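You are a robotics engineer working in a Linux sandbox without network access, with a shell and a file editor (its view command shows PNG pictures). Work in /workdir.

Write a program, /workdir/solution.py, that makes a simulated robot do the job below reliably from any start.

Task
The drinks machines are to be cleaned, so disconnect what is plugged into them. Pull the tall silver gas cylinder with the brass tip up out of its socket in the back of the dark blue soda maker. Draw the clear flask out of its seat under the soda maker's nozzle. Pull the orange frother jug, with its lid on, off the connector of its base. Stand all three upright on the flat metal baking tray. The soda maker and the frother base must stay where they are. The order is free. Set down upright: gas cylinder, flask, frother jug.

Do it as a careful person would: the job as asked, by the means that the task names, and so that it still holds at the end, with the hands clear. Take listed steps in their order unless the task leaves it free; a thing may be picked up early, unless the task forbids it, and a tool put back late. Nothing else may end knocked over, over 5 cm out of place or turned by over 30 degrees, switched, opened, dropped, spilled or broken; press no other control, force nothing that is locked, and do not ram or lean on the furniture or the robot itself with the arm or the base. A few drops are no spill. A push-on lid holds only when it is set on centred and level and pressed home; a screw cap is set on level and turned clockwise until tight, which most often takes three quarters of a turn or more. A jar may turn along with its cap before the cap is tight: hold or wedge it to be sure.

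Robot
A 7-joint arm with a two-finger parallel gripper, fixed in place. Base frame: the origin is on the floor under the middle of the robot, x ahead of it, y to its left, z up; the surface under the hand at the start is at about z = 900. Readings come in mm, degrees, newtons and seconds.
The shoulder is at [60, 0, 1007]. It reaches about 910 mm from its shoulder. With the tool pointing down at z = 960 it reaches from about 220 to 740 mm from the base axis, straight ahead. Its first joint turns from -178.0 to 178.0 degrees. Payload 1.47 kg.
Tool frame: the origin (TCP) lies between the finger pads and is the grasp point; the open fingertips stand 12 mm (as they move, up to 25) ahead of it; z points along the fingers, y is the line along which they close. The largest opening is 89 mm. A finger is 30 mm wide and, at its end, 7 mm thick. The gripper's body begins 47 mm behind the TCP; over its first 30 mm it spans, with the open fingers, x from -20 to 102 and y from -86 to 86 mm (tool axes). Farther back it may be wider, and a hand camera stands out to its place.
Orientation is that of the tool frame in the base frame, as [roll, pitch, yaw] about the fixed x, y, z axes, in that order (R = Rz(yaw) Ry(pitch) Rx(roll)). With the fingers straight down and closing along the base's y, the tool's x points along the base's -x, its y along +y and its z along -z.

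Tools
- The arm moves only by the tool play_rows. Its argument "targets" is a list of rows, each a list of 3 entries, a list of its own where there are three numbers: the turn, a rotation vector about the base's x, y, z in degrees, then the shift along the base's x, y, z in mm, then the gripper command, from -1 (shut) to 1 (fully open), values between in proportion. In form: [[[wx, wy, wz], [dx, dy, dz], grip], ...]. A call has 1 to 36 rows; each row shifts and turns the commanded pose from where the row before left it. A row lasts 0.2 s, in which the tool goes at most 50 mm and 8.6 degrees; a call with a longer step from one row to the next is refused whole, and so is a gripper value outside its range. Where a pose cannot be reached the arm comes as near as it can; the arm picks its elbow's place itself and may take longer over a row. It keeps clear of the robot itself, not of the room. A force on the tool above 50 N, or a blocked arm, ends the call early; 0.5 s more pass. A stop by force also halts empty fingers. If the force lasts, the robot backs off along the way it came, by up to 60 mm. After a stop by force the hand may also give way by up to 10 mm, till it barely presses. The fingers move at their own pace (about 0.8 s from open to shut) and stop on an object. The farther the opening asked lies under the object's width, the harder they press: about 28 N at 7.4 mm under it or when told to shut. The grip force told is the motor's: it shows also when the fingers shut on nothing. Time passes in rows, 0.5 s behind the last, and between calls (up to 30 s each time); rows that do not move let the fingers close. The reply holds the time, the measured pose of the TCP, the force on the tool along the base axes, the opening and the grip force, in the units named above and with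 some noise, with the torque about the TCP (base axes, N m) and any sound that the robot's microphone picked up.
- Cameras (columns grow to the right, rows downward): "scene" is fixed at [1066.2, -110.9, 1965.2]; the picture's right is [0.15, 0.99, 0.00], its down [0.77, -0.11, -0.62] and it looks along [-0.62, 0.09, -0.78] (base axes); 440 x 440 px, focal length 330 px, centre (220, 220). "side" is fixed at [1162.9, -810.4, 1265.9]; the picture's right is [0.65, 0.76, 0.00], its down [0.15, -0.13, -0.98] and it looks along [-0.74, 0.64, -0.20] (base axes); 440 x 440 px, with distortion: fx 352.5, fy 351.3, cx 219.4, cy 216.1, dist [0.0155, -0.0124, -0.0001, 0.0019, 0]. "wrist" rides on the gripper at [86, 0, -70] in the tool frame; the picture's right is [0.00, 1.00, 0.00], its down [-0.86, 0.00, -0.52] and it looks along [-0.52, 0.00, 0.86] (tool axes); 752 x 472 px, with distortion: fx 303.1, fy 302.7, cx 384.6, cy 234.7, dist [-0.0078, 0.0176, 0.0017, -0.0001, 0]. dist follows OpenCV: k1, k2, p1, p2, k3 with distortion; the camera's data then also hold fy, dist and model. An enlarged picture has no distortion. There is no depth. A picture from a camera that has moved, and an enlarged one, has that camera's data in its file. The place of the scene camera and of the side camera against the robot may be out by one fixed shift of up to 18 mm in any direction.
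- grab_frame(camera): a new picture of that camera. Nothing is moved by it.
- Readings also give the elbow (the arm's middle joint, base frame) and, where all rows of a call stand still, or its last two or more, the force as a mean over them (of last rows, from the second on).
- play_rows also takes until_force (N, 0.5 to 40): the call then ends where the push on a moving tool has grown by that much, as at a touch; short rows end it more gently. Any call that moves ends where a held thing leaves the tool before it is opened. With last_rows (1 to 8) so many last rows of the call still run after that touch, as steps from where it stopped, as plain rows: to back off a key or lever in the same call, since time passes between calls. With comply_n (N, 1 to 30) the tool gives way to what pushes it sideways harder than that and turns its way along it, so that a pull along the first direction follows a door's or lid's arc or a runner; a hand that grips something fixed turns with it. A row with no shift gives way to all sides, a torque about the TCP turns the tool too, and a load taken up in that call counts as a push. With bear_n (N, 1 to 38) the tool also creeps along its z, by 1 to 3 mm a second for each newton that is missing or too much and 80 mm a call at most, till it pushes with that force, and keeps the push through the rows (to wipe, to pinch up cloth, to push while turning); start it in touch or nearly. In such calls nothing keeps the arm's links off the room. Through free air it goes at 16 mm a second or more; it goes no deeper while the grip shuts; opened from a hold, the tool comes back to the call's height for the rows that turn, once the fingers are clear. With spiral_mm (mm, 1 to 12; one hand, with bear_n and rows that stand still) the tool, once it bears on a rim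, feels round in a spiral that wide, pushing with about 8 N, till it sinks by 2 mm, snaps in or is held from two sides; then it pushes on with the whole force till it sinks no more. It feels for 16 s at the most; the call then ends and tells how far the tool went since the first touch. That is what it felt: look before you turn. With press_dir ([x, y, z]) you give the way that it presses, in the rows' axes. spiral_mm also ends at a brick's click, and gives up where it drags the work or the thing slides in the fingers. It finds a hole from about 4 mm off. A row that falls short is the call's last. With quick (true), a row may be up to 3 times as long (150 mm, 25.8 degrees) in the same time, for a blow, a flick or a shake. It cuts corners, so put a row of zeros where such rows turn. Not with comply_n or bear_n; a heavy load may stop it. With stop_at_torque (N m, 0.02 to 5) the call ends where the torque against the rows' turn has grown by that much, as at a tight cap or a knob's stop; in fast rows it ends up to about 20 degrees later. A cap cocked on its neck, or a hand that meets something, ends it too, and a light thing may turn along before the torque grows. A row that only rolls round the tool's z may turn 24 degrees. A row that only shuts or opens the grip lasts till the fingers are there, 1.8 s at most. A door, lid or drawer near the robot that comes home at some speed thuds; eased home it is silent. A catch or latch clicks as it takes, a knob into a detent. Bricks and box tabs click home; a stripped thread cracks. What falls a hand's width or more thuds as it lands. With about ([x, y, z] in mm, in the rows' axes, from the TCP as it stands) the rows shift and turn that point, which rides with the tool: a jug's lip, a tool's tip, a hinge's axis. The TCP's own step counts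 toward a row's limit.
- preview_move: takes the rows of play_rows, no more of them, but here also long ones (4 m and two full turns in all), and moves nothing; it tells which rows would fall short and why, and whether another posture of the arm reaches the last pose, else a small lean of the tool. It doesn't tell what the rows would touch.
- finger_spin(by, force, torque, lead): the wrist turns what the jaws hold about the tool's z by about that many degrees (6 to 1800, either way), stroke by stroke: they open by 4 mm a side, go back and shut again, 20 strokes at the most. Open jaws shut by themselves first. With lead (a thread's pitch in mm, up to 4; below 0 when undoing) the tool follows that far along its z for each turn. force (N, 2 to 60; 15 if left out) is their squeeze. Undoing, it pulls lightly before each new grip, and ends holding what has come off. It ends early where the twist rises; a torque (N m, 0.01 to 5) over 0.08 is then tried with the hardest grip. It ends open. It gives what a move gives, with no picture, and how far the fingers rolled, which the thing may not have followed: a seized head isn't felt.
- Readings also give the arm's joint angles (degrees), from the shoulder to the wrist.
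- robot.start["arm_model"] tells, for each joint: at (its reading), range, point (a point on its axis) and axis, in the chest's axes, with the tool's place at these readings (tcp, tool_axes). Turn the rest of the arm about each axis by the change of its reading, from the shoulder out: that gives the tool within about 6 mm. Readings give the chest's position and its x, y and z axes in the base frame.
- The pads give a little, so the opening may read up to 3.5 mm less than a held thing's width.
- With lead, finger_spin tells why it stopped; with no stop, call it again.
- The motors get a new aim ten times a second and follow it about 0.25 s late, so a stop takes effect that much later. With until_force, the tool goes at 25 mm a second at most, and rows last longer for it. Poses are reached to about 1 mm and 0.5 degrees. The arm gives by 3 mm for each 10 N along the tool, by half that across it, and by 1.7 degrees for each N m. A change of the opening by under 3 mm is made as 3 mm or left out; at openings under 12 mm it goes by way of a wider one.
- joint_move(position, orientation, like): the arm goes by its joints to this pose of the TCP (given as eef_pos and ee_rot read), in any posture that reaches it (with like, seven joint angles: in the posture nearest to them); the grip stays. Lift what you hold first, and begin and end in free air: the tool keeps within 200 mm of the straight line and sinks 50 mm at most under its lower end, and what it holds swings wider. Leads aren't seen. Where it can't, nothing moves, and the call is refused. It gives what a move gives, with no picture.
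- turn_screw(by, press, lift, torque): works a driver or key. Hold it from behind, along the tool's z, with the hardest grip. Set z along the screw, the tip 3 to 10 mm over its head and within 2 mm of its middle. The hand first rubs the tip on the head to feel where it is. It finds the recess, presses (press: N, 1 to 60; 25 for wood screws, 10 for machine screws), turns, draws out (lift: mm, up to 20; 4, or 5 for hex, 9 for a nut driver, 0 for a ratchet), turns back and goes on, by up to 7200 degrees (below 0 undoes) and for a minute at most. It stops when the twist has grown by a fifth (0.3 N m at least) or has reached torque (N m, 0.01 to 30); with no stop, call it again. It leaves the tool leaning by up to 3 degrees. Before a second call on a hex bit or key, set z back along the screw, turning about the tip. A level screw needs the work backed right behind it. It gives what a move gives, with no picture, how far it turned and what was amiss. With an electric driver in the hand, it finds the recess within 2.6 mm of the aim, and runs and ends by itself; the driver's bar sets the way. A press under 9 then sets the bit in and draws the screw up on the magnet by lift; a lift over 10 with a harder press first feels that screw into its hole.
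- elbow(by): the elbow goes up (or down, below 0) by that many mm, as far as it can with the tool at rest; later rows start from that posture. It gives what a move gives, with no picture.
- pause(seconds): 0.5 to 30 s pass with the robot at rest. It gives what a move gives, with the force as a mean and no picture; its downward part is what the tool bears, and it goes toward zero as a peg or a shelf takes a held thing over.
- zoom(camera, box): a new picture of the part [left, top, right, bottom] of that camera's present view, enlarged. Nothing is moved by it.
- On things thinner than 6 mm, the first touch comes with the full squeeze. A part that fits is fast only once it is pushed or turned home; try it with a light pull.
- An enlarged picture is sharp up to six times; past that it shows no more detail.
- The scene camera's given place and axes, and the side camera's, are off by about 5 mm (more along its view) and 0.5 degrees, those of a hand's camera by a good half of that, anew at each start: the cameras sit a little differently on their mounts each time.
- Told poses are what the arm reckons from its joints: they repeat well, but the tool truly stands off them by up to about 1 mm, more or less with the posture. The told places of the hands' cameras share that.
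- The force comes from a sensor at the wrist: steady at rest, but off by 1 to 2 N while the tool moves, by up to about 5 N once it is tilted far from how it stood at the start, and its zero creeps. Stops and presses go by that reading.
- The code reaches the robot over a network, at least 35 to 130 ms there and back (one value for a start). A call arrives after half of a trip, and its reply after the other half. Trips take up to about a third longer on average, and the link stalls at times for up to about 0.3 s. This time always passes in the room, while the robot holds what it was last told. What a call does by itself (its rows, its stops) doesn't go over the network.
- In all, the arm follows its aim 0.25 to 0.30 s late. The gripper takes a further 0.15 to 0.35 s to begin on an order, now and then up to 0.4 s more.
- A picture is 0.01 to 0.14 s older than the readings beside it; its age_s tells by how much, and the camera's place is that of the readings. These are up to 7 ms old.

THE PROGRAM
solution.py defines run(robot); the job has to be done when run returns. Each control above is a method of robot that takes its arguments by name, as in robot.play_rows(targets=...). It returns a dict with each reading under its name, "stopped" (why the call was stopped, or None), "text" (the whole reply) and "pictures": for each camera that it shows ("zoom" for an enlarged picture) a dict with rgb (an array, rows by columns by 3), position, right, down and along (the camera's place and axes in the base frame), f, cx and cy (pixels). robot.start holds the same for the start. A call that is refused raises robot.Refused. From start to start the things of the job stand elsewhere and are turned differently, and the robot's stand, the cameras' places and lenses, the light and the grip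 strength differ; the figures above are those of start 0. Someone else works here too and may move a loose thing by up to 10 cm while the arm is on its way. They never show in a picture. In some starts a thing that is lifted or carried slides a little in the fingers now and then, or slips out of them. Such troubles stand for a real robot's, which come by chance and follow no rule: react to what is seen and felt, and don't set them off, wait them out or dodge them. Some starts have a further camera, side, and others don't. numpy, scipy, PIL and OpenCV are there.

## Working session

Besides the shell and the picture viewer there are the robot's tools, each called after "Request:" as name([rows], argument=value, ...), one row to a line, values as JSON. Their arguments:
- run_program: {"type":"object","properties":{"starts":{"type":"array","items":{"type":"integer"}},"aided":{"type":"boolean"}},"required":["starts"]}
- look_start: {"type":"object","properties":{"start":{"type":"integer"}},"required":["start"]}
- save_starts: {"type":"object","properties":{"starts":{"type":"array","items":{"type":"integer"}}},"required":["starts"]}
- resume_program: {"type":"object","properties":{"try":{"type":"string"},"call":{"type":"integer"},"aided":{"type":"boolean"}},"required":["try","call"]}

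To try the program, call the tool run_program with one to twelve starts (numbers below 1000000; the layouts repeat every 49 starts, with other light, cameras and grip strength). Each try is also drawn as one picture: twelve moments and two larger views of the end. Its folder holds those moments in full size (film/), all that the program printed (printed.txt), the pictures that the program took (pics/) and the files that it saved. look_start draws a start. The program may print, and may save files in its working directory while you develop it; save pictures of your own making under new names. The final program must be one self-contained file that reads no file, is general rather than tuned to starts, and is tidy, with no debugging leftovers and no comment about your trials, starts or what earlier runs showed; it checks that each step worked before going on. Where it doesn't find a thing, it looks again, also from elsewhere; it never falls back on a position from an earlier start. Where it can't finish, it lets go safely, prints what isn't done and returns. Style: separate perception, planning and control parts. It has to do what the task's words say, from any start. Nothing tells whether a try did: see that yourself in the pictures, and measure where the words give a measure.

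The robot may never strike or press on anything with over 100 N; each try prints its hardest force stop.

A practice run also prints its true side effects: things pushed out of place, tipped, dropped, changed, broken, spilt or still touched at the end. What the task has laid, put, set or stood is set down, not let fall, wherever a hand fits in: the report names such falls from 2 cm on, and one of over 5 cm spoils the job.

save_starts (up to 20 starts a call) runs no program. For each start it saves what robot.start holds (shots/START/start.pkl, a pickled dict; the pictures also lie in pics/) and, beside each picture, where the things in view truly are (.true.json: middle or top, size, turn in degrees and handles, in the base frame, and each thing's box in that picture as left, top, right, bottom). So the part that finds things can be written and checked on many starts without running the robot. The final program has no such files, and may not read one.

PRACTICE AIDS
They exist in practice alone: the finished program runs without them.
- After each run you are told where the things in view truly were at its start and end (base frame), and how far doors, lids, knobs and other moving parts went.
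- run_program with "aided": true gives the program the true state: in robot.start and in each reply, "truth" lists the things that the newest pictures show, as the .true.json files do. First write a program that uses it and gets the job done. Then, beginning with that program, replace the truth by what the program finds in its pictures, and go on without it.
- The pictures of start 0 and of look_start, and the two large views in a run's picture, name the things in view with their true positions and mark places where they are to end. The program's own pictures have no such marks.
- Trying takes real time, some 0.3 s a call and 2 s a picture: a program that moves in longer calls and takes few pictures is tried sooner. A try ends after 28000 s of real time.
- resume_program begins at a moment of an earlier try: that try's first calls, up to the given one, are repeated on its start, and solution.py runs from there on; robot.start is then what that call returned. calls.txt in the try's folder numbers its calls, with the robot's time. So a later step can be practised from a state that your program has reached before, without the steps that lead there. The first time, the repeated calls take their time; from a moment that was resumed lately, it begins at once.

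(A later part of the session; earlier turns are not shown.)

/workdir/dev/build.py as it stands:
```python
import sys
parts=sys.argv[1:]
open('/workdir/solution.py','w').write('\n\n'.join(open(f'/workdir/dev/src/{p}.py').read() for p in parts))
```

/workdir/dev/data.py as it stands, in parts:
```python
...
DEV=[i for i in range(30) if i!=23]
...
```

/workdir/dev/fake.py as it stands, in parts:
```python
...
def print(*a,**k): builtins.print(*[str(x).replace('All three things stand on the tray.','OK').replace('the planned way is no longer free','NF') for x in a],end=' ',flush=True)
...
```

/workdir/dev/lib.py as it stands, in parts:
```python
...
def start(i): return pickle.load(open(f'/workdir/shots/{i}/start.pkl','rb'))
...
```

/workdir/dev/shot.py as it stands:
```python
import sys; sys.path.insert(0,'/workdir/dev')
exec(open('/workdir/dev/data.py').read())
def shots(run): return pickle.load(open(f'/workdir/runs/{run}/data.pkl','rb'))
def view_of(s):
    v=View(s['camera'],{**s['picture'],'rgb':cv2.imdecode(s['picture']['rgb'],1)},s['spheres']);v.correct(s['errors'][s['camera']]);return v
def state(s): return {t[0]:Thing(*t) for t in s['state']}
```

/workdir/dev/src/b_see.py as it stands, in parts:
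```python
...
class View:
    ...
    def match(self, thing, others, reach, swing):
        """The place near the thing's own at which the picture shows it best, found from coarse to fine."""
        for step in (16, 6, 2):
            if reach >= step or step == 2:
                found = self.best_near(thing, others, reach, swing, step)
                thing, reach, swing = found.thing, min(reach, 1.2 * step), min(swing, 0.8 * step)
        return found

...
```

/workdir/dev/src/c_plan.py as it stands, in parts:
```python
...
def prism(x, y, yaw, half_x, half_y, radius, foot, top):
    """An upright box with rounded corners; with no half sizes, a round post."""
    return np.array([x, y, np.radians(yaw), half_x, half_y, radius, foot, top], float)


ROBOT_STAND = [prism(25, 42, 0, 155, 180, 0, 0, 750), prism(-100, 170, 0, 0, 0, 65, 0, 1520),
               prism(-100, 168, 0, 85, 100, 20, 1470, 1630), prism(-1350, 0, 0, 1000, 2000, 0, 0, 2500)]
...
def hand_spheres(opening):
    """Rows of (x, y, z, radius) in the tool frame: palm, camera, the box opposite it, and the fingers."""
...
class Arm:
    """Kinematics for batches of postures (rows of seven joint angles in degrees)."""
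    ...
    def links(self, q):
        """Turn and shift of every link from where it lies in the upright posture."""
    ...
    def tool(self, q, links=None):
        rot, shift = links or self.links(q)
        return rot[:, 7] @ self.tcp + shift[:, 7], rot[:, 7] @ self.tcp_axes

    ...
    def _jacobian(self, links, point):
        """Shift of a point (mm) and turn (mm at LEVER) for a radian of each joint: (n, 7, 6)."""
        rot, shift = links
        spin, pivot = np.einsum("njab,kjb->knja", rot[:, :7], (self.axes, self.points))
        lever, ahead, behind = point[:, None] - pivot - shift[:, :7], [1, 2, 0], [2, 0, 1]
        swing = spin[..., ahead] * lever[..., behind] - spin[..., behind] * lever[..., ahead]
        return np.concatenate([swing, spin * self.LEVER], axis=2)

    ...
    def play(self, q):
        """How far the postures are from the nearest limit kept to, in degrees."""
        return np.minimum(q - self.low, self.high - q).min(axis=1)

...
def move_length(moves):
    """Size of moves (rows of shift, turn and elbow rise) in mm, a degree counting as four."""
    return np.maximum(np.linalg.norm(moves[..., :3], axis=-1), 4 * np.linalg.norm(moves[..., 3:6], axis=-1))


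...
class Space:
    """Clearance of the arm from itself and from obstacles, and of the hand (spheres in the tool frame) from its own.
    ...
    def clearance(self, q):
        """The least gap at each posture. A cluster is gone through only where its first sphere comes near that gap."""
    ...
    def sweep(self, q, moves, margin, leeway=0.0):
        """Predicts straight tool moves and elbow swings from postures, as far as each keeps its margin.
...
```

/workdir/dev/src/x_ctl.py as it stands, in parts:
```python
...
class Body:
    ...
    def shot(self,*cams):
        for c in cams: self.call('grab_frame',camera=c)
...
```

```bash
cd /workdir && grep -B6 -A8 "MOVED" runs/044_start214/printed.txt | grep "see\|==" | cut -c1-150; grep -B8 -A3 "== put_back" runs/044_start225/printed.txt | cut -c1-170; cat > dev/devs.py <<'E'
exec(open('/workdir/dev/shot.py').read())
import re
arm=Arm(lib.start(0));sp=Space(arm,[],[],hand_spheres(60))
class Self(Space):
    pass
RS=list(ROBOT_STAND);ROBOT_STAND[:]=[prism(-5000,0,0,1,1,0,0,1)];own=Space(arm,[],[],hand_spheres(60))
for f in sorted(glob.glob('/workdir/runs/0[2-4]*/printed.txt')):
    for l in open(f):
        m=re.match(r'\s*DEV (\d+)mm part(\S+) dq (\[.*?\]) q0 (\[.*?\]) mv (\[.*?\])',l)
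        if m and int(m[1])>=28:
            q0=np.array(eval(m[4]));mv=np.array(eval(m[5]))
            Q=sp.sweep(np.tile(q0,(12,1)),mv*np.linspace(0.02,1,12)[:,None],-999,9)[0]
            J=arm._jacobian(arm.links(Q),arm.tool(Q)[0]);sv=np.linalg.svd(J)[1][:,-1]
            print(f.split('/')[-2],m[1],m[3],'self',own.clearance(Q).min().round(),'stand',sp.clearance(Q).min().round(),'play',arm.play(Q).min().round(),'sv',sv.min().round(),'q',Q[0].round().astype(int),Q[-1].round().astype(int),'e' if mv[6] else round(move_length(mv)))
E
python3 dev/devs.py
```

```text
   see wrist  1103 | tray 0.9/-0.2/d1 ress 1.3/0.1/d1 aker 0.8/0.3/d1 base 1.4/20.6/d2 h0.82
   see scene  1103 | tray 0.8/-0.2/d1 ress 1.3/0.1/d1 aker 0.8/0.3/d1 base 1.4/20.6/d2 h0.82
   see wrist  1104 | tray 0.8/-0.2/d1 ress 1.2/0.1/d1 aker 0.7/0.3/d1 base 1.4/20.5/d1 h0.82
   see scene  1104 | tray 0.8/-0.2/d1 ress 1.3/0.1/d1 aker 0.7/0.3/d1 base 1.4/20.5/d1 h0.82
   see wrist MOVED ['frother base'] 1101 | tray 0.8/-0.2/d1 ress 1.2/0.1/d1 aker 0.7/0.3/d1 base 1.1/0.9/d2 h0.48
== inspect frother base [302s]
   see scene  1101 | tray 0.8/-0.2/d1 ress 1.3/0.1/d1 aker 0.8/0.3/d1 base 1.2/0.8/d2 h0.48
   see wrist  1112 | tray 1.0/-0.2/d1 ress 1.5/0.1/d1 aker 0.4/0.3/d1 base 1.0/0.7/d1 h0.67
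   see wrist  52231 | tray 1.9/0.2/d1 ress 0.6/0.1/d1 aker 0.1/-0.1/d1  jug 0.6/0.2/d1 h0.77
== grip [648s]
 #75 pause  t212.1 [474.8, 268.0, 1021.0] F [0.3, -0.6, -2.8] T [0.32, 0.31, 0.0] w 88.0 0.1  
 #76 rows3 [0 0 0] [0 0 0]  t213.9 [474.8, 268.0, 1020.9] F [0.6, -0.6, -2.9] T [0.34, 0.35, 0.03] w 75.6 27.7  
   HELD [ 4. -0.  7.] tilt 0 yaw -36
   SUNK 13 true 0
 #78 rows6 [-1  1 20] [0 0 0]  t215.9 [473.4, 268.7, 1041.5] F [-0.1, -0.8, -2.5] T [0.3, 0.29, -0.01] w 76.0 9.4  
 #79 pause  t217.0 [473.5, 268.6, 1041.5] F [-0.3, -0.8, -1.0] T [0.33, 0.26, -0.02] w 76.0 28.1  
== put_back [663s]
== lower [663s]
 #80 pause  t218.1 [473.5, 268.6, 1041.5] F [-0.4, -0.7, -0.6] T [0.33, 0.27, -0.01] w 76.0 28.2  
 #81 rows3 [0 0 0] [0 0 0]  t219.8 [473.5, 268.6, 1041.3] F [0.2, -0.6, -2.7] T [0.31, 0.29, -0.02] w 88.4 0.1  
020_start16 32 [-6, 1, -1, 1, 4, -5, -3] self 165.0 stand 57.0 play 12.0 sv 142.0 q [ 78 -93  -8 153 -51  64  39] [ 91 -94  -7 152 -60  74  45] e
020_start20 37 [-7, 3, -2, 0, 5, 7, 0] self 101.0 stand 44.0 play 4.0 sv 114.0 q [  83  -60  -11  129  105  -71 -118] [  65  -74  -26  120   86  -81 -134] 350
021_start10 51 [-8, 7, -2, 1, 9, -9, -3] self 226.0 stand 34.0 play 29.0 sv 101.0 q [ 39 -39 -14 126  42  26 -53] [109 -77 -40 123 -75  50  25] e
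021_start15 38 [-9, 1, 0, 1, 4, -5, -5] self 191.0 stand 48.0 play 43.0 sv 136.0 q [ 70 -58  -6 116 -20  91   8] [115 -63 -10 112 -44 111  35] e
021_start21 30 [-11, -2, 9, 1, 7, -4, -5] self 207.0 stand 35.0 play 34.0 sv 107.0 q [ 50 -31  21 137 -38  34 111] [ 64 -29  10 136 -48  38 117] e
021_start21 37 [7, -1, 0, -1, -8, 2, 6] self 152.0 stand 36.0 play 1.0 sv 145.0 q [  78 -105   -8  154  -40   68   30] [  51 -101  -10  156  -14   56    8] e
021_start21 29 [5, -1, 0, 0, -6, 0, 5] self 147.0 stand 31.0 play 4.0 sv 147.0 q [  57 -102  -10  155  -21   58   14] [ 33 -98  -8 156   8  55 -10] e
021_start22 33 [-9, -1, 4, 1, 6, -3, -5] self 244.0 stand 24.0 play 34.0 sv 124.0 q [  44  -47   13  116   -9   65 -131] [  63  -45    5  115  -23   68 -120] e
021_start24 31 [-8, 4, -6, 1, 12, -5, -2] self 196.0 stand 30.0 play 18.0 sv 18.0 q [ 20 -13 -66  49 -25  89  42] [ 48 -28 -53  46 -64 103  52] e
021_start27 39 [9, -1, -3, 0, -3, 7, 1] self 39.0 stand 39.0 play 21.0 sv 119.0 q [ 82 -58 -10 143 -86 147  98] [ 70 -56  -5 144 -82 138  97] e
021_start27 30 [-4, 5, -3, -1, 7, -3, 5] self 36.0 stand 34.0 play 7.0 sv 106.0 q [ 78 -59  -9 144 -86 145  97] [  44  -77  -56  103 -158  113   63] 602
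021_start28 79 [-16, -11, -24, -1, 40, 14, -2] self 250.0 stand 61.0 play 12.0 sv 26.0 q [-119  -34   45   40   99   57  -65] [-103  -23   69   41   60   44  -63] e
022_start71 30 [13, -5, -6, 0, -10, -4, 4] self 236.0 stand 20.0 play 34.0 sv 63.0 q [ 71 -72 -27  79 -66  73  -3] [-12 -17 -46  80  55  66 -61] e
026_start100 32 [11, -3, -18, 1, 6, -5, -4] self 118.0 stand 54.0 play 4.0 sv 84.0 q [-89 -45 113  73 -30 119 -77] [-116  -31  161   70  -50  133  -61] e
026_start104 66 [12, 7, 26, 0, -25, -13, 0] self 218.0 stand 39.0 play 6.0 sv 68.0 q [-87 -93  45  58  77  86  42] [ -99 -100   19   58  102  100   42] e
026_start99 52 [-10, -5, -17, 1, 15, -10, -2] self 71.0 stand 71.0 play 5.0 sv 38.0 q [-86   7 118  68  54 158  44] [-94 103 160  71 -83 111 -41] 768
026_start99 111 [19, 10, 36, 1, -28, -2, 22] self 140.0 stand 26.0 play 20.0 sv 48.0 q [-83 -70  47  48 -10 132  42] [-102  -79   11   48   18  133   20] e
026_start99 111 [19, 9, 36, 1, -28, -2, 21] self 140.0 stand 27.0 play 20.0 sv 48.0 q [-84 -70  46  48 -10 132  41] [-102  -79   10   48   18  133   20] e
029_start33 35 [7, -3, 8, -1, -8, 5, 5] self 192.0 stand 66.0 play 18.0 sv 93.0 q [ 93 -88 -21  77 -45 106 -24] [ 86 -85 -29  78 -37 101 -28] e
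038_start32 38 [-5, -6, -2, 0, 4, -6, -2] self 116.0 stand 116.0 play 1.0 sv 122.0 q [-134   96  113  149 -126   60 -123] [-137  107  127  146  -68   74 -104] 265
038_start32 43 [9, 3, -4, 1, -9, -5, 6] self 114.0 stand 76.0 play 1.0 sv 133.0 q [-159  100  143  148   62  103  -47] [-153   63  164  149   50   48  -95] 367
038_start33 48 [7, 4, 21, -1, -21, -9, 0] self 226.0 stand 35.0 play 14.0 sv 43.0 q [-95 -48 139  49 -24  69  73] [-103  -92   17   46  106   98   45] e
043_start154 47 [11, -5, 10, -1, -19, 4, 6] self 226.0 stand 35.0 play 17.0 sv 33.0 q [ 59 -39 -35  45 -33  92 -13] [ 48 -34 -44  46 -14  89 -19] e
043_start155 39 [-7, 5, 23, -1, -18, 7, 1] self 200.0 stand 29.0 play 16.0 sv 41.0 q [ 49  50  50  44 -90  96  85] [ 56  45  27  44 -73  88  84] e
043_start155 53 [-10, 6, 31, -1, -24, 10, 1] self 200.0 stand 26.0 play 16.0 sv 41.0 q [ 49  50  50  44 -90  96  85] [ 59  44  19  45 -67  86  84] e
044_start160 151 [-31, 3, 8, 5, -18, -13, -42] self 31.0 stand 31.0 play 6.0 sv 127.0 q [ 50 -49 -51 101 -27 132 113] [ 40 -72 -11 129 -17 162 103] 247
044_start216 29 [15, 4, -12, 0, -4, 5, 1] self 96.0 stand 58.0 play 22.0 sv 98.0 q [   8   63  118  126 -127  132   97] [-50  15 143 123 -87  82 110] e
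044_start216 54 [-25, -4, 19, -2, 8, 8, -8] self 110.0 stand 46.0 play 13.0 sv 86.0 q [-98 -40  49 140 152 -43 -78] [-42 -22  13 146 121 -63 -43] e
044_start220 64 [-7, -11, 32, -2, -28, -10, -5] self 213.0 stand 36.0 play 17.0 sv 42.0 q [  29   39  -53   45  110   88 -121] [  36   50  -84   47  137   98 -116] e
```

```bash
cd /workdir && python3 dev/build.py a_head b_see c_plan d_ctl && wc -l solution.py && python3 -m pyflakes solution.py 2>&1 | head; python3 -c "import ast;ast.parse(open('solution.py').read())"; grep -n -i -E "truth|open\(|pickle|imwrite|debug|start [0-9]|trial|earlier|TODO|save" solution.py | head -30; diff -rq dev/src dev/src_bak9
```

```text
1907 solution.py
python3.13: No module named pyflakes
```

```bash
cd /workdir && sed -n 1,700p solution.py
```

```text
"""Takes the gas cylinder, the flask and the frother jug off their machines and stands them on the baking tray.

The file has four parts: what the things look like, perception, planning and control.
Lengths are in mm, angles in degrees, forces in newtons, all in the robot's base frame.
"""
from collections import Counter, deque, namedtuple
from dataclasses import dataclass, replace
from functools import cache, cached_property
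from itertools import islice, product
from operator import attrgetter

import cv2
import numpy as np
from scipy.spatial import ConvexHull
from scipy.spatial.transform import Rotation

TABLE = 900.0
UP = np.array([0.0, 0.0, 1.0])


def heading(deg):
    """Level unit vector(s) at an angle from the base's x."""
    angle = np.radians(deg)
    return np.stack([np.cos(angle), np.sin(angle), np.zeros_like(angle)], axis=-1)


def bearing(vector):
    return np.degrees(np.arctan2(vector[..., 1], vector[..., 0]))


def wrapped(deg):
    return (deg + 180) % 360 - 180


def turn(vector_deg):
    return Rotation.from_rotvec(vector_deg, degrees=True).as_matrix()


def turn_between(a, b):
    """Rotation vector (base axes) that takes orientation a to b."""
    m = b @ np.swapaxes(a, -1, -2)
    axis = m[..., (2, 0, 1), (1, 2, 0)] - m[..., (1, 2, 0), (2, 0, 1)]
    sine = np.sqrt((axis * axis).sum(axis=-1, keepdims=True)) + 1e-12
    return axis / sine * np.degrees(np.arctan2(sine, np.einsum("...ii", m)[..., None] - 1))


# =============================================================================
# The things: solid parts in each thing's own frame (u ahead, v to its left, z up from its foot)
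# =============================================================================

Box = namedtuple("Box", "u half_widths z corner bevel colour")
Round = namedtuple("Round", "u v profile colour")
Rod = namedtuple("Rod", "start end radius colour")

# A part without a colour is room to keep out of, not something to be seen.
SHAPES = {
    "soda maker": [
        Box((-163, 55), (62, 62), (0, 2), 0.5, 0.5, "black"),
        Box((-163, 55), (62, 62), (0, 20), 8, 7, "dark blue"),
        Box((-83, -53), (36, 36), (20, 350), 7, 7, "wood"),
        Box((-52, 42), (40, 40), (272, 325), 10, 10, "dark blue"),
        Box((-52, 43), (40, 40), (266, 272), 1, 1, None),
        Round(0, 0, ((325, 15.5), (331, 15.5)), "white"),
        Round(0, 0, ((266, 24), (272, 24)), "black"),
        Rod((42, -25, 290), (67, -25, 290), 4.5, "metal"),
        Rod((42, 25, 290), (67, 25, 290), 4.5, "metal"),
        Rod((70, -22, 290), (70, 22, 290), 4.5, "metal"),
        Round(-123, 0, ((20, 38), (60, 38)), "dark blue")],
    "gas cylinder": [
        Round(0, 0, ((0, 30), (80, 30)), "metal"),
        Round(0, 0, ((80, 30), (200, 30)), "dark blue"),
        Round(0, 0, ((200, 30), (241, 30), (275, 12)), "metal"),
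        Round(0, 0, ((275, 12), (285, 12)), "metal"),
        Round(0, 0, ((285, 11), (305, 11)), "brass")],
    "flask": [
        Round(0, 0, ((0, 36), (5, 40), (141, 40), (193, 21)), "clear"),
        Round(0, 0, ((193, 21), (215, 21)), "clear")],
    "frother jug": [
        Round(0, 0, ((0, 45.5), (124, 46)), "orange"),
        Round(0, 0, ((124, 42), (127, 42)), "smoked"),
        Round(0, 0, ((130, 10), (147, 10)), "black"),
        Rod((82, 0, 42), (82, 0, 102), 4.5, "black"),
        Rod((46, 0, 108), (76, 0, 108), 4.5, "black"),
        Rod((46, 0, 36), (76, 0, 36), 4.5, "black")],
    "frother base": [
        Round(0, 0, ((0, 57), (19, 57), (23, 54)), "orange"),
        Round(0, 0, ((23, 52), (24, 52)), "black")],
    "tray": [
        Box((-135, 135), (195, 195), (16, 18), 20, 1, "hollow"),
        Box((-122, 122), (182, 182), (1.5, 2.5), 10, 0.5, "metal")],
    "citrus press": [
        Box((-113, 113), (62, 82), (11, 17), 33, 2, "green"),
        Round(-77, 0, ((20, 12), (330, 12)), "metal"),
        Box((-95, -32), (15, 15), (151, 172), 4, 4, "green"),
        Box((-99, 37), (27, 27), (330, 390), 10, 10, "green"),
        Round(15, 0, ((313, 8), (430, 8)), "metal"),
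        Round(15, 0, ((287, 45), (313, 20)), "metal"),
        Round(15, 0, ((150, 35), (183, 54)), "metal"),
        Rod((-35, 25, 360), (-35, 50, 360), 7, "metal"),
        Rod((-36, 50, 360), (-60, 50, 535), 6, "metal"),
        Rod((-60, 50, 535), (-75, 50, 630), 12, "wood")]}

# Where a thing sits in its machine's frame.
SEATS = {"gas cylinder": (-123, 0, 20), "flask": (0, 0, 20), "frother jug": (0, 0, 24)}
TRAY_FLOOR, TRAY_HALF = 3.0, np.array([122.0, 182.0])
# The dark line round the flask, and the height of the rim of its seat.
FILL_LINE, FLASK_RIM = 130 * UP + 40 * heading(np.arange(0, 360, 3)), 6.0


@dataclass(frozen=True)
class Thing:
    name: str
    x: float
    y: float
    yaw: float = 0.0
    foot: float = TABLE
    seated: tuple = ()

    @property
    def origin(self):
        return np.array([self.x, self.y, self.foot])

    def place(self, local):
        """Points of the thing's own frame in the base frame."""
        return np.asarray(local, float) @ turn(UP * self.yaw).T + self.origin

    def local(self, points):
        return (points - self.origin) @ turn(UP * self.yaw)

    def members(self):
        """The thing itself and what sits in it."""
        return [self.member(name) for name in (self.name, *self.seated)]

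    def member(self, name):
        if name == self.name:
            return replace(self, seated=())
        x, y, foot = self.place(SEATS[name])
        return Thing(name, x, y, self.yaw, foot)

    def moved(self, shift, spin=0.0):
        return replace(self, x=self.x + shift[0], y=self.y + shift[1], foot=self.foot + shift[2], yaw=self.yaw + spin)

    def held(self, point, at):
        """The thing shifted so that a point of its own frame lies at a place."""
        return self.moved(at - self.place(point))


class Leaning:
    """A thing that has swung about a pivot, its top toward a level direction."""

    def __init__(self, thing, pivot, toward, lean):
        self.name, self.seated, self.upright = thing.name, thing.seated, thing
        self.pivot, self.axes = pivot, turn(lean * np.cross(UP, toward))

    def place(self, local):
        return (self.upright.place(local) - self.pivot) @ self.axes.T + self.pivot

    def local(self, points):
        return self.upright.local((points - self.pivot) @ self.axes + self.pivot)


def foot_radius(thing):
    return SHAPES[thing.name][0].profile[0][1]


# =============================================================================
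# Perception
# =============================================================================

def unit(vectors):
    return vectors / (np.linalg.norm(vectors, axis=-1, keepdims=True) + 1e-9)


def directions(step, elevations):
    """Unit vectors all round at each elevation: (elevations, azimuths, 3)."""
    return np.array([np.cos(e) * heading(np.arange(0, 360, step)) + np.sin(e) * UP for e in np.radians(elevations)])


def corners_of(part):
    """Points whose convex hull is the part."""
    ball = directions(22.5, (-90, -60, -30, 0, 30, 60, 90))
    if isinstance(part, Round):
        return np.vstack([(part.u, part.v, z) + radius * heading(np.arange(0, 360, 9)) for z, radius in part.profile])
    if isinstance(part, Rod):
        return np.vstack([end + part.radius * ball.reshape(-1, 3) for end in (part.start, part.end)])
    inset = np.array([1, -1])
    inner = [(u, side * (half - part.corner), z) for u, half in zip(part.u + inset * part.corner, part.half_widths)
             for side in inset for z in part.z + inset * part.bevel]
    rounding = (part.bevel * ball + (part.corner - part.bevel) * ball[3]).reshape(-1, 3)
    return np.vstack([corner + rounding for corner in inner])


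# Shades are log(red / green), log(blue / green) and log(green). Each colour runs from a pale to a deep shade,
# told as differences from the counter's, and has a spread.
COLOURS = {"dark blue": ((-0.11, 0.07, -0.45), (-0.28, 0.2, -0.9), 0.05),
           "wood": ((0.14, -0.12, -0.2), (0.29, -0.44, -0.45), 0.045),
           "orange": ((0.35, -0.08, -0.6), (0.66, -0.36, -0.9), 0.075),
           "green": ((-0.06, -0.11, 0.1), (-0.08, -0.2, -0.1), 0.035),
           "black": ((-0.03, 0.08, -1.0), (-0.05, 0.2, -1.8), 0.08)}
COUNTER_SHADE = (0.09, -0.27, 4.95)
COUNTER_POINTS = np.array(list(product(range(350, 800, 25), range(-800, 800, 25), [TABLE])))
EDGE_SLOPE = 6.0
HANDLE_BEGINS, HANDLE_POINTS = 60.0, 50
SYMMETRY = {"tray": 180, "gas cylinder": 1, "flask": 1}

# Points on a thing's outline with their tangents, the share of the outline that they are, and points on its coloured faces.
Sight = namedtuple("Sight", "outline tangents share patches colours")
Match = namedtuple("Match", "thing rating share")
# A held thing as it would be if it were turned upright about the point that it is held by, and how far it leans.
Hang = namedtuple("Hang", "thing point lean rating")


class Model:
    """Points spread over the edges and faces of a thing and what sits in it, in the thing's frame."""

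    BOUNDS = np.vstack([directions(22.5, (-45, 0, 45)).reshape(-1, 3), UP, -UP])
    SPACING, PATCH = 4.0, 150.0

    def __init__(self, name, seated):
        self.rng, edges, patches, bounds = np.random.default_rng(0), [], [np.zeros((0, 8))], []
        for member in Thing(name, 0, 0, 0, 0, seated).members():
            for part in (part for part in SHAPES[member.name] if part.colour):
                corners = member.place(corners_of(part)).round(3)
                hull, index = ConvexHull(corners), len(bounds)
                bounds.append((corners @ self.BOUNDS.T).max(axis=0) - (np.inf if part.colour == "hollow" else 1.0))
                edges.append(self._on_edges(hull, index))
                if part.colour in COLOURS:
                    patches.append(self._on_faces(hull, list(COLOURS).index(part.colour), index))
        self.bounds = np.array(bounds)
        self.edges, self.patches = (self.rng.permutation(np.vstack(rows)) for rows in (edges, patches))

    def _spread(self, counts):
        return np.repeat(np.arange(len(counts)), (counts + self.rng.random(len(counts))).astype(int))

    def _on_edges(self, hull, part):
        """Rows of a point, the edge's direction, the normals of the two faces that meet there, and the part's number."""
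        normals, faces = hull.equations[:, :3], hull.points[hull.simplices]
        face, k = np.nonzero(hull.neighbors > np.arange(len(faces))[:, None])
        a, b, other = faces[face, (k + 1) % 3], faces[face, (k + 2) % 3], hull.neighbors[face, k]
        bent = (normals[face] * normals[other]).sum(axis=1) < 0.9999
        i = self._spread(bent * np.linalg.norm(b - a, axis=1) / self.SPACING)
        points = a[i] + (b - a)[i] * self.rng.random((len(i), 1))
        return np.column_stack([points, unit(b - a)[i], normals[face[i]], normals[other[i]], np.full(len(i), part)])

    def _on_faces(self, hull, colour, part):
        """Rows of a point, its face's normal, the colour's number and the part's."""
        faces = hull.points[hull.simplices]
        areas = np.linalg.norm(np.cross(faces[:, 1] - faces[:, 0], faces[:, 2] - faces[:, 0]), axis=1) / 2
        i = self._spread(areas / self.PATCH)
        points = (faces[i] * self.rng.dirichlet((1, 1, 1), len(i))[..., None]).sum(axis=1)
        return np.column_stack([points, hull.equations[i, :3], np.full((len(i), 2), (colour, part))])

    def hides(self, eye, points, parts=None):
        """Which points lie behind a part other than their own, as seen from the eye."""
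        at_eye, rate = self.BOUNDS @ eye, (points - eye) @ self.BOUNDS.T + 1e-9
        crossing = ((self.bounds - at_eye).astype(np.float32) / rate[:, None].astype(np.float32))
        enter = np.where(rate[:, None] < 0, crossing, 0).max(axis=2)
        leave = np.where(rate[:, None] > 0, crossing, 1).min(axis=2)
        through = np.maximum(enter, 0) < np.minimum(leave, 1)
        if parts is not None:
            through[np.arange(len(points)), parts.astype(int)] = False
        return through.any(axis=1)

    def seen_from(self, eye, count):
        """Up to `count` points of the outline and of the coloured faces that the thing itself doesn't hide."""
        ways = eye - self.edges[:, :3]
        edges = self.edges[(ways * self.edges[:, 6:9]).sum(axis=1) * (ways * self.edges[:, 9:12]).sum(axis=1) < 0][:count]
        facing = (unit(eye - self.patches[:, :3]) * self.patches[:, 3:6]).sum(axis=1)
        patches = self.patches[facing > np.linspace(0.15, 1, 7)[np.arange(len(facing)) % 7] - 0.05][:count]
        return (rows[~self.hides(eye, rows[:, :3], rows[:, -1])] for rows in (edges, patches))


@cache
def model_of(name, seated):
    return Model(name, seated)


class View:
    """A picture with its camera's place, and the spheres of the robot that may stand in its way."""

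    def __init__(self, camera, picture, robot_spheres):
        self.camera, self.robot_spheres = camera, robot_spheres
        self.told_eye = np.array(picture["position"], float)
        self.told_axes = np.column_stack([picture[axis] for axis in ("right", "down", "along")])
        self.eye, self.axes = self.told_eye, self.told_axes
        self.focal = np.array([picture["f"], picture.get("fy", picture["f"])])
        self.centre = np.array([picture["cx"], picture["cy"]]) - 0.5
        rgb = np.ascontiguousarray(picture["rgb"], np.uint8)
        if "dist" in picture:
            lens = np.column_stack([np.diag([*self.focal, 1])[:, :2], [*self.centre, 1]])
            distortion = np.array(picture["dist"], float)
            source = cv2.initUndistortRectifyMap(lens, distortion, None, lens, rgb.shape[1::-1], cv2.CV_32FC2)[0]
            rgb = cv2.remap(rgb, source, None, cv2.INTER_LINEAR, borderMode=cv2.BORDER_REPLICATE)
        self.smooth = cv2.GaussianBlur(rgb.astype(np.float32), (0, 0), 0.7)
        self.size, self.maps = np.array(rgb.shape[1::-1]), {}

    def correct(self, error):
        """Moves the camera from its told place by a shift and a turn in its own axes."""
        self.eye, self.axes = self.told_eye + self.told_axes @ error[:3], self.told_axes @ turn(error[3:])

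    def project(self, points):
        local = (points - self.eye) @ self.axes
        return local[..., :2] / np.maximum(local[..., 2:], 1) * self.focal + self.centre

    def shows(self, points, others=()):
        """Which points lie in the picture, hidden neither by the robot nor by the other things."""
        pixels, ways = self.project(points), points - self.eye
        free = (np.abs((pixels + 0.5) / self.size - 0.5) < 0.475).all(axis=1) & (ways @ self.axes[:, 2] > 30)
        centres, radii = self.robot_spheres[:, :3] - self.eye, self.robot_spheres[:, 3]
        along = unit(ways) @ centres.T
        aside = (centres ** 2).sum(axis=1) - along ** 2
        free &= ~((aside < (radii + 3) ** 2) & (along > radii + 10) & (along < np.linalg.norm(ways, axis=1)[:, None])).any(axis=1)
        for other in others:
            free[free] = ~model_of(other.name, other.seated).hides(other.local(self.eye), other.local(points[free]))
< truncated lines 315-435 >
                found.append(Match(turned, share * float(self.rate(turned, sight, np.zeros((1, 3)), 1.5)[0]), share))
        return max(found, key=lambda match: match.rating + favour * (abs(wrapped(match.thing.yaw - frother.yaw)) < 8),
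                   default=Match(frother, 0.0, 0.0))

    def sunk(self, flask):
        """How far the flask's fill line seems to lie under the place where it should be."""
        grey = self.smooth.mean(axis=2) + 8
        lines = cv2.GaussianBlur(np.minimum(1 - grey / cv2.morphologyEx(grey, cv2.MORPH_CLOSE, np.ones((13, 1))), 0.3), (0, 0), 2)
        lines[[0, -1]] = lines[:, [0, -1]] = 0
        ring, depths = flask.place(FILL_LINE), np.arange(-6, 37)
        return depths[np.argmax(lines.ravel()[self._pixel_index(ring[self.shows(ring)], -depths[:, None] * UP)].sum(axis=1))]

    def _hangs(self, jug, point, ahead, leans, yaws, step):
        """The fits of a jug held by a point of its handle, at each lean and yaw, and slid in the fingers by a few steps."""
        line, pivot = step * np.arange(-3, 4), jug.place(point)
        shifts = np.array([a * ahead + b * UP for a, b in product(line, line)])
        for lean, yaw in product(leans, yaws):
            leaning = Leaning(replace(jug, yaw=yaw).held(point, pivot), pivot, ahead, lean)
            sight = self.sight(leaning, (), 200)
            ratings = self.rate(leaning, sight, shifts, step / 2) if len(sight.outline) > 15 else np.zeros(1)
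            shift = shifts[np.argmax(ratings)]
            slid = np.r_[point[:2], leaning.local(pivot - shift)[2]]
            yield Hang(leaning.upright.held(slid, leaning.place(slid) + shift), slid, lean, float(ratings.max()))

    def hang(self, jug, point, ahead):
        """How the jug hangs from fingers that point `ahead`: its handle can roll between them and swing as on a hinge."""
        yaws, near, by_rating = bearing(-ahead) + np.arange(-105, 106, 15), np.arange(-2, 3), attrgetter("rating")
        found = sorted(self._hangs(jug, point, ahead, range(-30, 81, 10), yaws, 6), key=by_rating)[-3:]
        for step in (3, 1.5):
            found = [max(self._hangs(jug, point, ahead, lean + step * near, jug.yaw + step * near, step), key=by_rating)
                     for jug, point, lean, _ in found]
        return max(found, key=by_rating)


def overlap(thing, other):
    """Whether a round thing would stand on the other's foot."""
    corners = corners_of(SHAPES[other.name][0])[:, :2].astype(np.float32)
    middle = other.local(thing.origin)[:2].tolist()
    return cv2.pointPolygonTest(cv2.convexHull(corners), middle, True) > 10 - foot_radius(thing)


class Estimate:
    """Where the things stand and how the cameras are off, with the joint uncertainty of it all (a Kalman filter)."""

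    CAMERA_DOUBT = {"scene": (12, 0.5), "side": (12, 0.5), "wrist": (2.5, 0.3)}
    INDEPENDENT = 12

    def __init__(self):
        self.things, self.errors = {}, {camera: np.zeros(6) for camera in self.CAMERA_DOUBT}
        self.slots = {camera: 6 * i + np.arange(6) for i, camera in enumerate(self.errors)}
        self.slots.update({name: 18 + 3 * i + np.arange(3) for i, name in enumerate(SHAPES)})
        self.covariance = np.diag(np.r_[np.repeat(list(self.CAMERA_DOUBT.values()), 3), np.ones(3 * len(SHAPES))] ** 2)

    def put(self, thing, doubt, yaw_doubt):
        """Takes a thing to be at a new place, known to within these doubts."""
        self.things[thing.name], slot = thing, self.slots[thing.name]
        self.covariance[slot], self.covariance[:, slot] = 0, 0
        self.covariance[slot, slot] = np.square([doubt, doubt, min(yaw_doubt, SYMMETRY.get(thing.name, 360))])

    def others(self, name):
        return [thing for thing in self.things.values() if thing.name != name]

    def doubt(self, name):
        """The spread of a thing's place in mm, a degree counting as 1.5."""
        slot = self.slots[name]
        return np.sqrt(self.covariance[slot, slot] @ [1, 1, 1.5 ** 2])

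    def mismatch(self, view, name):
        """How far, in mm, a thing may seem to be from its place in a view."""
        variance = self.covariance[self.slots[view.camera], self.slots[view.camera]]
        per_degree = np.radians(np.linalg.norm(self.things[name].origin - view.eye))
        spread = np.sqrt(self.doubt(name) ** 2 + variance[:3].sum() + per_degree ** 2 * variance[3:].sum())
        return np.clip(4 + 2.5 * spread, 6, 48)

    def _placed(self, view, name, step):
        view.correct(self.errors[view.camera] + step[self.slots[view.camera]])
        x, y, yaw = step[self.slots[name]]
        return self.things[name].moved((x, y, 0), yaw)

    def _equations(self, view, name, sight, edges, step, window):
        """The slots that a thing's edges in a view tell about, and what they add to the normal equations there."""
        (normals, places, clear), used = edges, np.r_[self.slots[view.camera], self.slots[name]]
        nudged = step + 0.1 * np.vstack([np.eye(len(step))[used], 0 * step])
        fits = np.array([(view.project(self._placed(view, name, nudge).place(sight.outline)) * normals).sum(axis=1)
                         for nudge in nudged])
        slopes, miss = (fits[:-1] - fits[-1]) / 0.1, places - fits[-1]
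        scale = view.focal[0] / np.linalg.norm(self.things[name].place(sight.outline) - view.eye, axis=1)
        noise = 0.5 ** 2 + (0.6 * scale) ** 2
        trust = 1 / (1 + miss ** 2 / (noise + (window / 3) ** 2)) if step.any() else 1
        weighted = slopes * clear * trust / noise * self.INDEPENDENT * sight.share / len(miss)
        return used, weighted @ slopes.T, weighted @ (miss + step[used] @ slopes)

    def fuse(self, view, shown):
        """Fits the outlines of things to the edges of a view, beginning where it seems to show them."""
        camera = self.slots[view.camera]
        self.covariance[camera, camera] += np.repeat(self.CAMERA_DOUBT[view.camera], 3) ** 2 / 40
        prior, step = np.linalg.inv(self.covariance), np.zeros(len(self.covariance))
        for window in (4, 3, 2, 1.5, 1.5):
            sights = [(thing, view.sight(thing, self.others(thing.name))) for thing in shown]
            seen = [(thing.name, sight, view.edges_near(thing, sight, window)) for thing, sight in sights if len(sight.outline)]
            for _ in range(4):
                information, pull = prior.copy(), np.zeros(len(step))
                for name, sight, edges in seen:
                    used, more_information, more_pull = self._equations(view, name, sight, edges, step, window)
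                    information[np.ix_(used, used)] += more_information
                    pull[used] += more_pull
                step = np.linalg.solve(information, pull)
            shown = [self._placed(view, thing.name, step) for thing in shown]
        self.things = {name: self._placed(view, name, step) for name in self.things}
        self.errors = {camera: error + step[self.slots[camera]] for camera, error in self.errors.items()}
        self.covariance = np.linalg.inv(information)


class Tracker(Estimate):
    """Finds the things in views, follows them, and notices when one has been moved."""

    FAIR, GOOD, PLAIN_HANDLE = 0.3, 0.42, 0.55
    CLOSE = 600.0

    def __init__(self):
        super().__init__()
        self.close_views, self.handle_rating = Counter(), 0.0

    def members(self, without=None):
        return [member for thing in self.things.values() for member in thing.members() if member.name != without]

    def holder(self, name):
        """The machine that a thing sits in, or else the thing itself; None if its place isn't known."""
        return next((thing for thing in self.things.values() if name in (thing.name, *thing.seated)), None)

    def take(self, name):
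        """Notes that a thing has left its place."""
        holder = self.holder(name)
        self.close_views[name] = 0
        if holder.name == name:
            del self.things[name]
        else:
            self.things[holder.name] = replace(holder, seated=tuple(other for other in holder.seated if other != name))

    def relocate(self, thing):
        """Notes that a thing is at a place that is only roughly known, with all that stands on it."""
        before = self.things.get(thing.name)
        if before and thing.name == "tray":
            for rider in self.others("tray"):
                if rider.name in SEATS and (np.abs(before.local(rider.origin)[:2]) < TRAY_HALF).all():
                    self.put(rider.moved(thing.place(before.local(rider.origin)) - rider.origin, thing.yaw - before.yaw), 10, 5)
        if "frother jug" in (thing.name, *thing.seated):
            self.handle_rating = 0.0
        self.put(thing, 25, 8)
        self.close_views[thing.name] = 0

    def well_known(self, name):
        """Whether a thing has been seen well enough to put the fingers round it."""
        holder = self.holder(name)
        return self.close_views[holder.name] >= 2 and (name != "frother jug" or self.handle_rating > self.PLAIN_HANDLE)

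    def find(self, thing, views):
        """Looks for a thing in the views; the free place that they bear out best is taken."""
        others = self.others(thing.name)
        for view in views:
            view.correct(self.errors[view.camera])

        def support(place):
            matches = [view.match(place, others, 36, 5) for view in views]
            return sum(match.share ** 2 * max(match.rating - self.FAIR, -0.05) for match in matches if match.share > 0.2)

        places = [match.thing for view in views for match in view.candidates(thing) if match.rating > self.FAIR]
        if thing.name in SEATS:
            places = [place for place in places if not any(other.name != "tray" and overlap(place, other) for other in others)]
        votes = [support(place) for place in places]
        if not places or max(votes) < 0.1:
            return False
        self.relocate(places[np.argmax(votes)])
        return True

    def _turn_handle(self, view, thing):
        """The frother with its handle where this view shows it, unless another view has shown it better."""
        found = view.handle(thing, self.others(thing.name), 0.2 * (self.handle_rating > self.PLAIN_HANDLE))
        if found.rating > max(self.handle_rating, self.GOOD):
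            self.handle_rating = found.rating
            if abs(wrapped(found.thing.yaw - thing.yaw)) > 6:
                self.put(found.thing, 4, 5)
                return found.thing
        return thing

    def _locate(self, view, name):
        """The best match of a thing near its place, or farther off where that is much better; and whether it is the latter."""
        thing, others, reach = self.things[name], self.others(name), self.mismatch(view, name)
        near = view.match(thing, others, reach, min(reach / 3, 10))
        if near.share > 0.3:
            wide = view.match(thing, others, 32 if name == "flask" else 130, min(24, SYMMETRY.get(name, 360)))
            if wide.share > 0.5 and wide.rating > max(self.GOOD, 1.35 * near.rating):
                return wide, np.linalg.norm(wide.thing.origin - thing.origin) + 3 * abs(wide.thing.yaw - thing.yaw) > reach
        return near, False

    def update(self, view):
        """Takes in a view, and gives the names of the things that it shows to have been moved."""
        view.correct(self.errors[view.camera])
        moved, shown = [], []
        for name, thing in list(self.things.items()):
            if (name == "frother base" and not thing.seated) or (name == "flask" and view.camera != "wrist"):
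                continue
            (place, rating, share), elsewhere = self._locate(view, name)
            if elsewhere:
                moved.append(name)
                self.relocate(place)
            if view.camera == "wrist" and share > 0.5 and np.linalg.norm(view.eye - place.origin) < self.CLOSE:
                self.close_views[name] = self.close_views[name] + (rating > self.GOOD - 0.02) if rating > self.FAIR else 0
                if rating > self.FAIR and "frother jug" in (name, *place.seated):
                    place = self._turn_handle(view, place)
            if share > 0.3 and rating > self.FAIR:
                shown.append(place)
        if shown:
            self.fuse(view, shown)
        return moved


# =============================================================================
# Planning
# =============================================================================

# Capsules (link, one end, other end, radius) of the arm standing straight up, from the shoulder.
ARM_CAPSULES = [
    (0, (0, 0, -240), (0, 0, -70), 52), (1, (0, 0, 0), (0, 80, 0), 51),
    (2, (0, 85, 0), (0, 85, 105), 49), (2, (0, 45, 108), (0, 0, 110), 49),
    (2, (0, 0, 165), (0, 0, 165), 48), (3, (15, 0, 215), (15, 0, 215), 50),
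    (3, (45, 10, 285), (52, -25, 293), 51), (4, (52, -72, 293), (-25, -72, 390), 49),
    (4, (-25, -35, 392), (-25, 0, 395), 51), (5, (-25, 0, 445), (-25, 0, 495), 45),
    (5, (-25, -35, 540), (-25, -56, 635), 44), (6, (-25, 10, 635), (-25, -20, 635), 48),
    (6, (-65, 0, 632), (-105, 0, 625), 50), (6, (-60, 0, 675), (-101, 0, 675), 45),
    (6, (-101, 0, 715), (-101, 0, 715), 43)]
ELBOW_STRAIGHT = 28.0
CAMERA_PLACE, CAMERA_DIP = np.array([86.0, 0.0, -70.0]), 28.0
STOP_COST = 15.0
MARGIN, LEG_MARGIN = 17.0, 9.0


def prism(x, y, yaw, half_x, half_y, radius, foot, top):
    """An upright box with rounded corners; with no half sizes, a round post."""
    return np.array([x, y, np.radians(yaw), half_x, half_y, radius, foot, top], float)


ROBOT_STAND = [prism(25, 42, 0, 155, 180, 0, 0, 750), prism(-100, 170, 0, 0, 0, 65, 0, 1520),
               prism(-100, 168, 0, 85, 100, 20, 1470, 1630), prism(-1350, 0, 0, 1000, 2000, 0, 0, 2500)]


# Things that aren't looked for are taken to fill these blocks: low at the counter's front, higher farther off and at its ends.
CLUTTER = [prism(1230, 0, 0, 1000, 2000, 0, 0, TABLE + 65), prism(1760, 0, 0, 1000, 2000, 0, 0, TABLE + 180),
           prism(1230, 1610, 0, 1000, 1000, 0, 0, TABLE + 160), prism(1050, -1620, 0, 1000, 1000, 0, 0, TABLE + 130)]


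def prisms_of(things):
    """Prisms that stand for the parts of the things."""
    found = []
    for thing in things:
        for part in SHAPES[thing.name]:
            if isinstance(part, Box):
                pieces = [(part.u, (-max(part.half_widths), max(part.half_widths)), 0, part.z)]
            elif isinstance(part, Round):
                rings = np.vstack([np.linspace(a, b, 1 + int(abs(a[1] - b[1]) // 6), endpoint=False)
                                   for a, b in zip(part.profile, part.profile[1:])] + [part.profile[-1]])
                pieces = [((part.u, part.u), (part.v, part.v), (r0 + r1) / 2, (z0, z1))
                          for (z0, r0), (z1, r1) in zip(rings, rings[1:])]
            else:
                ends = np.linspace(part.start, part.end, 2 + int(abs(part.end[2] - part.start[2]) // 80))
```

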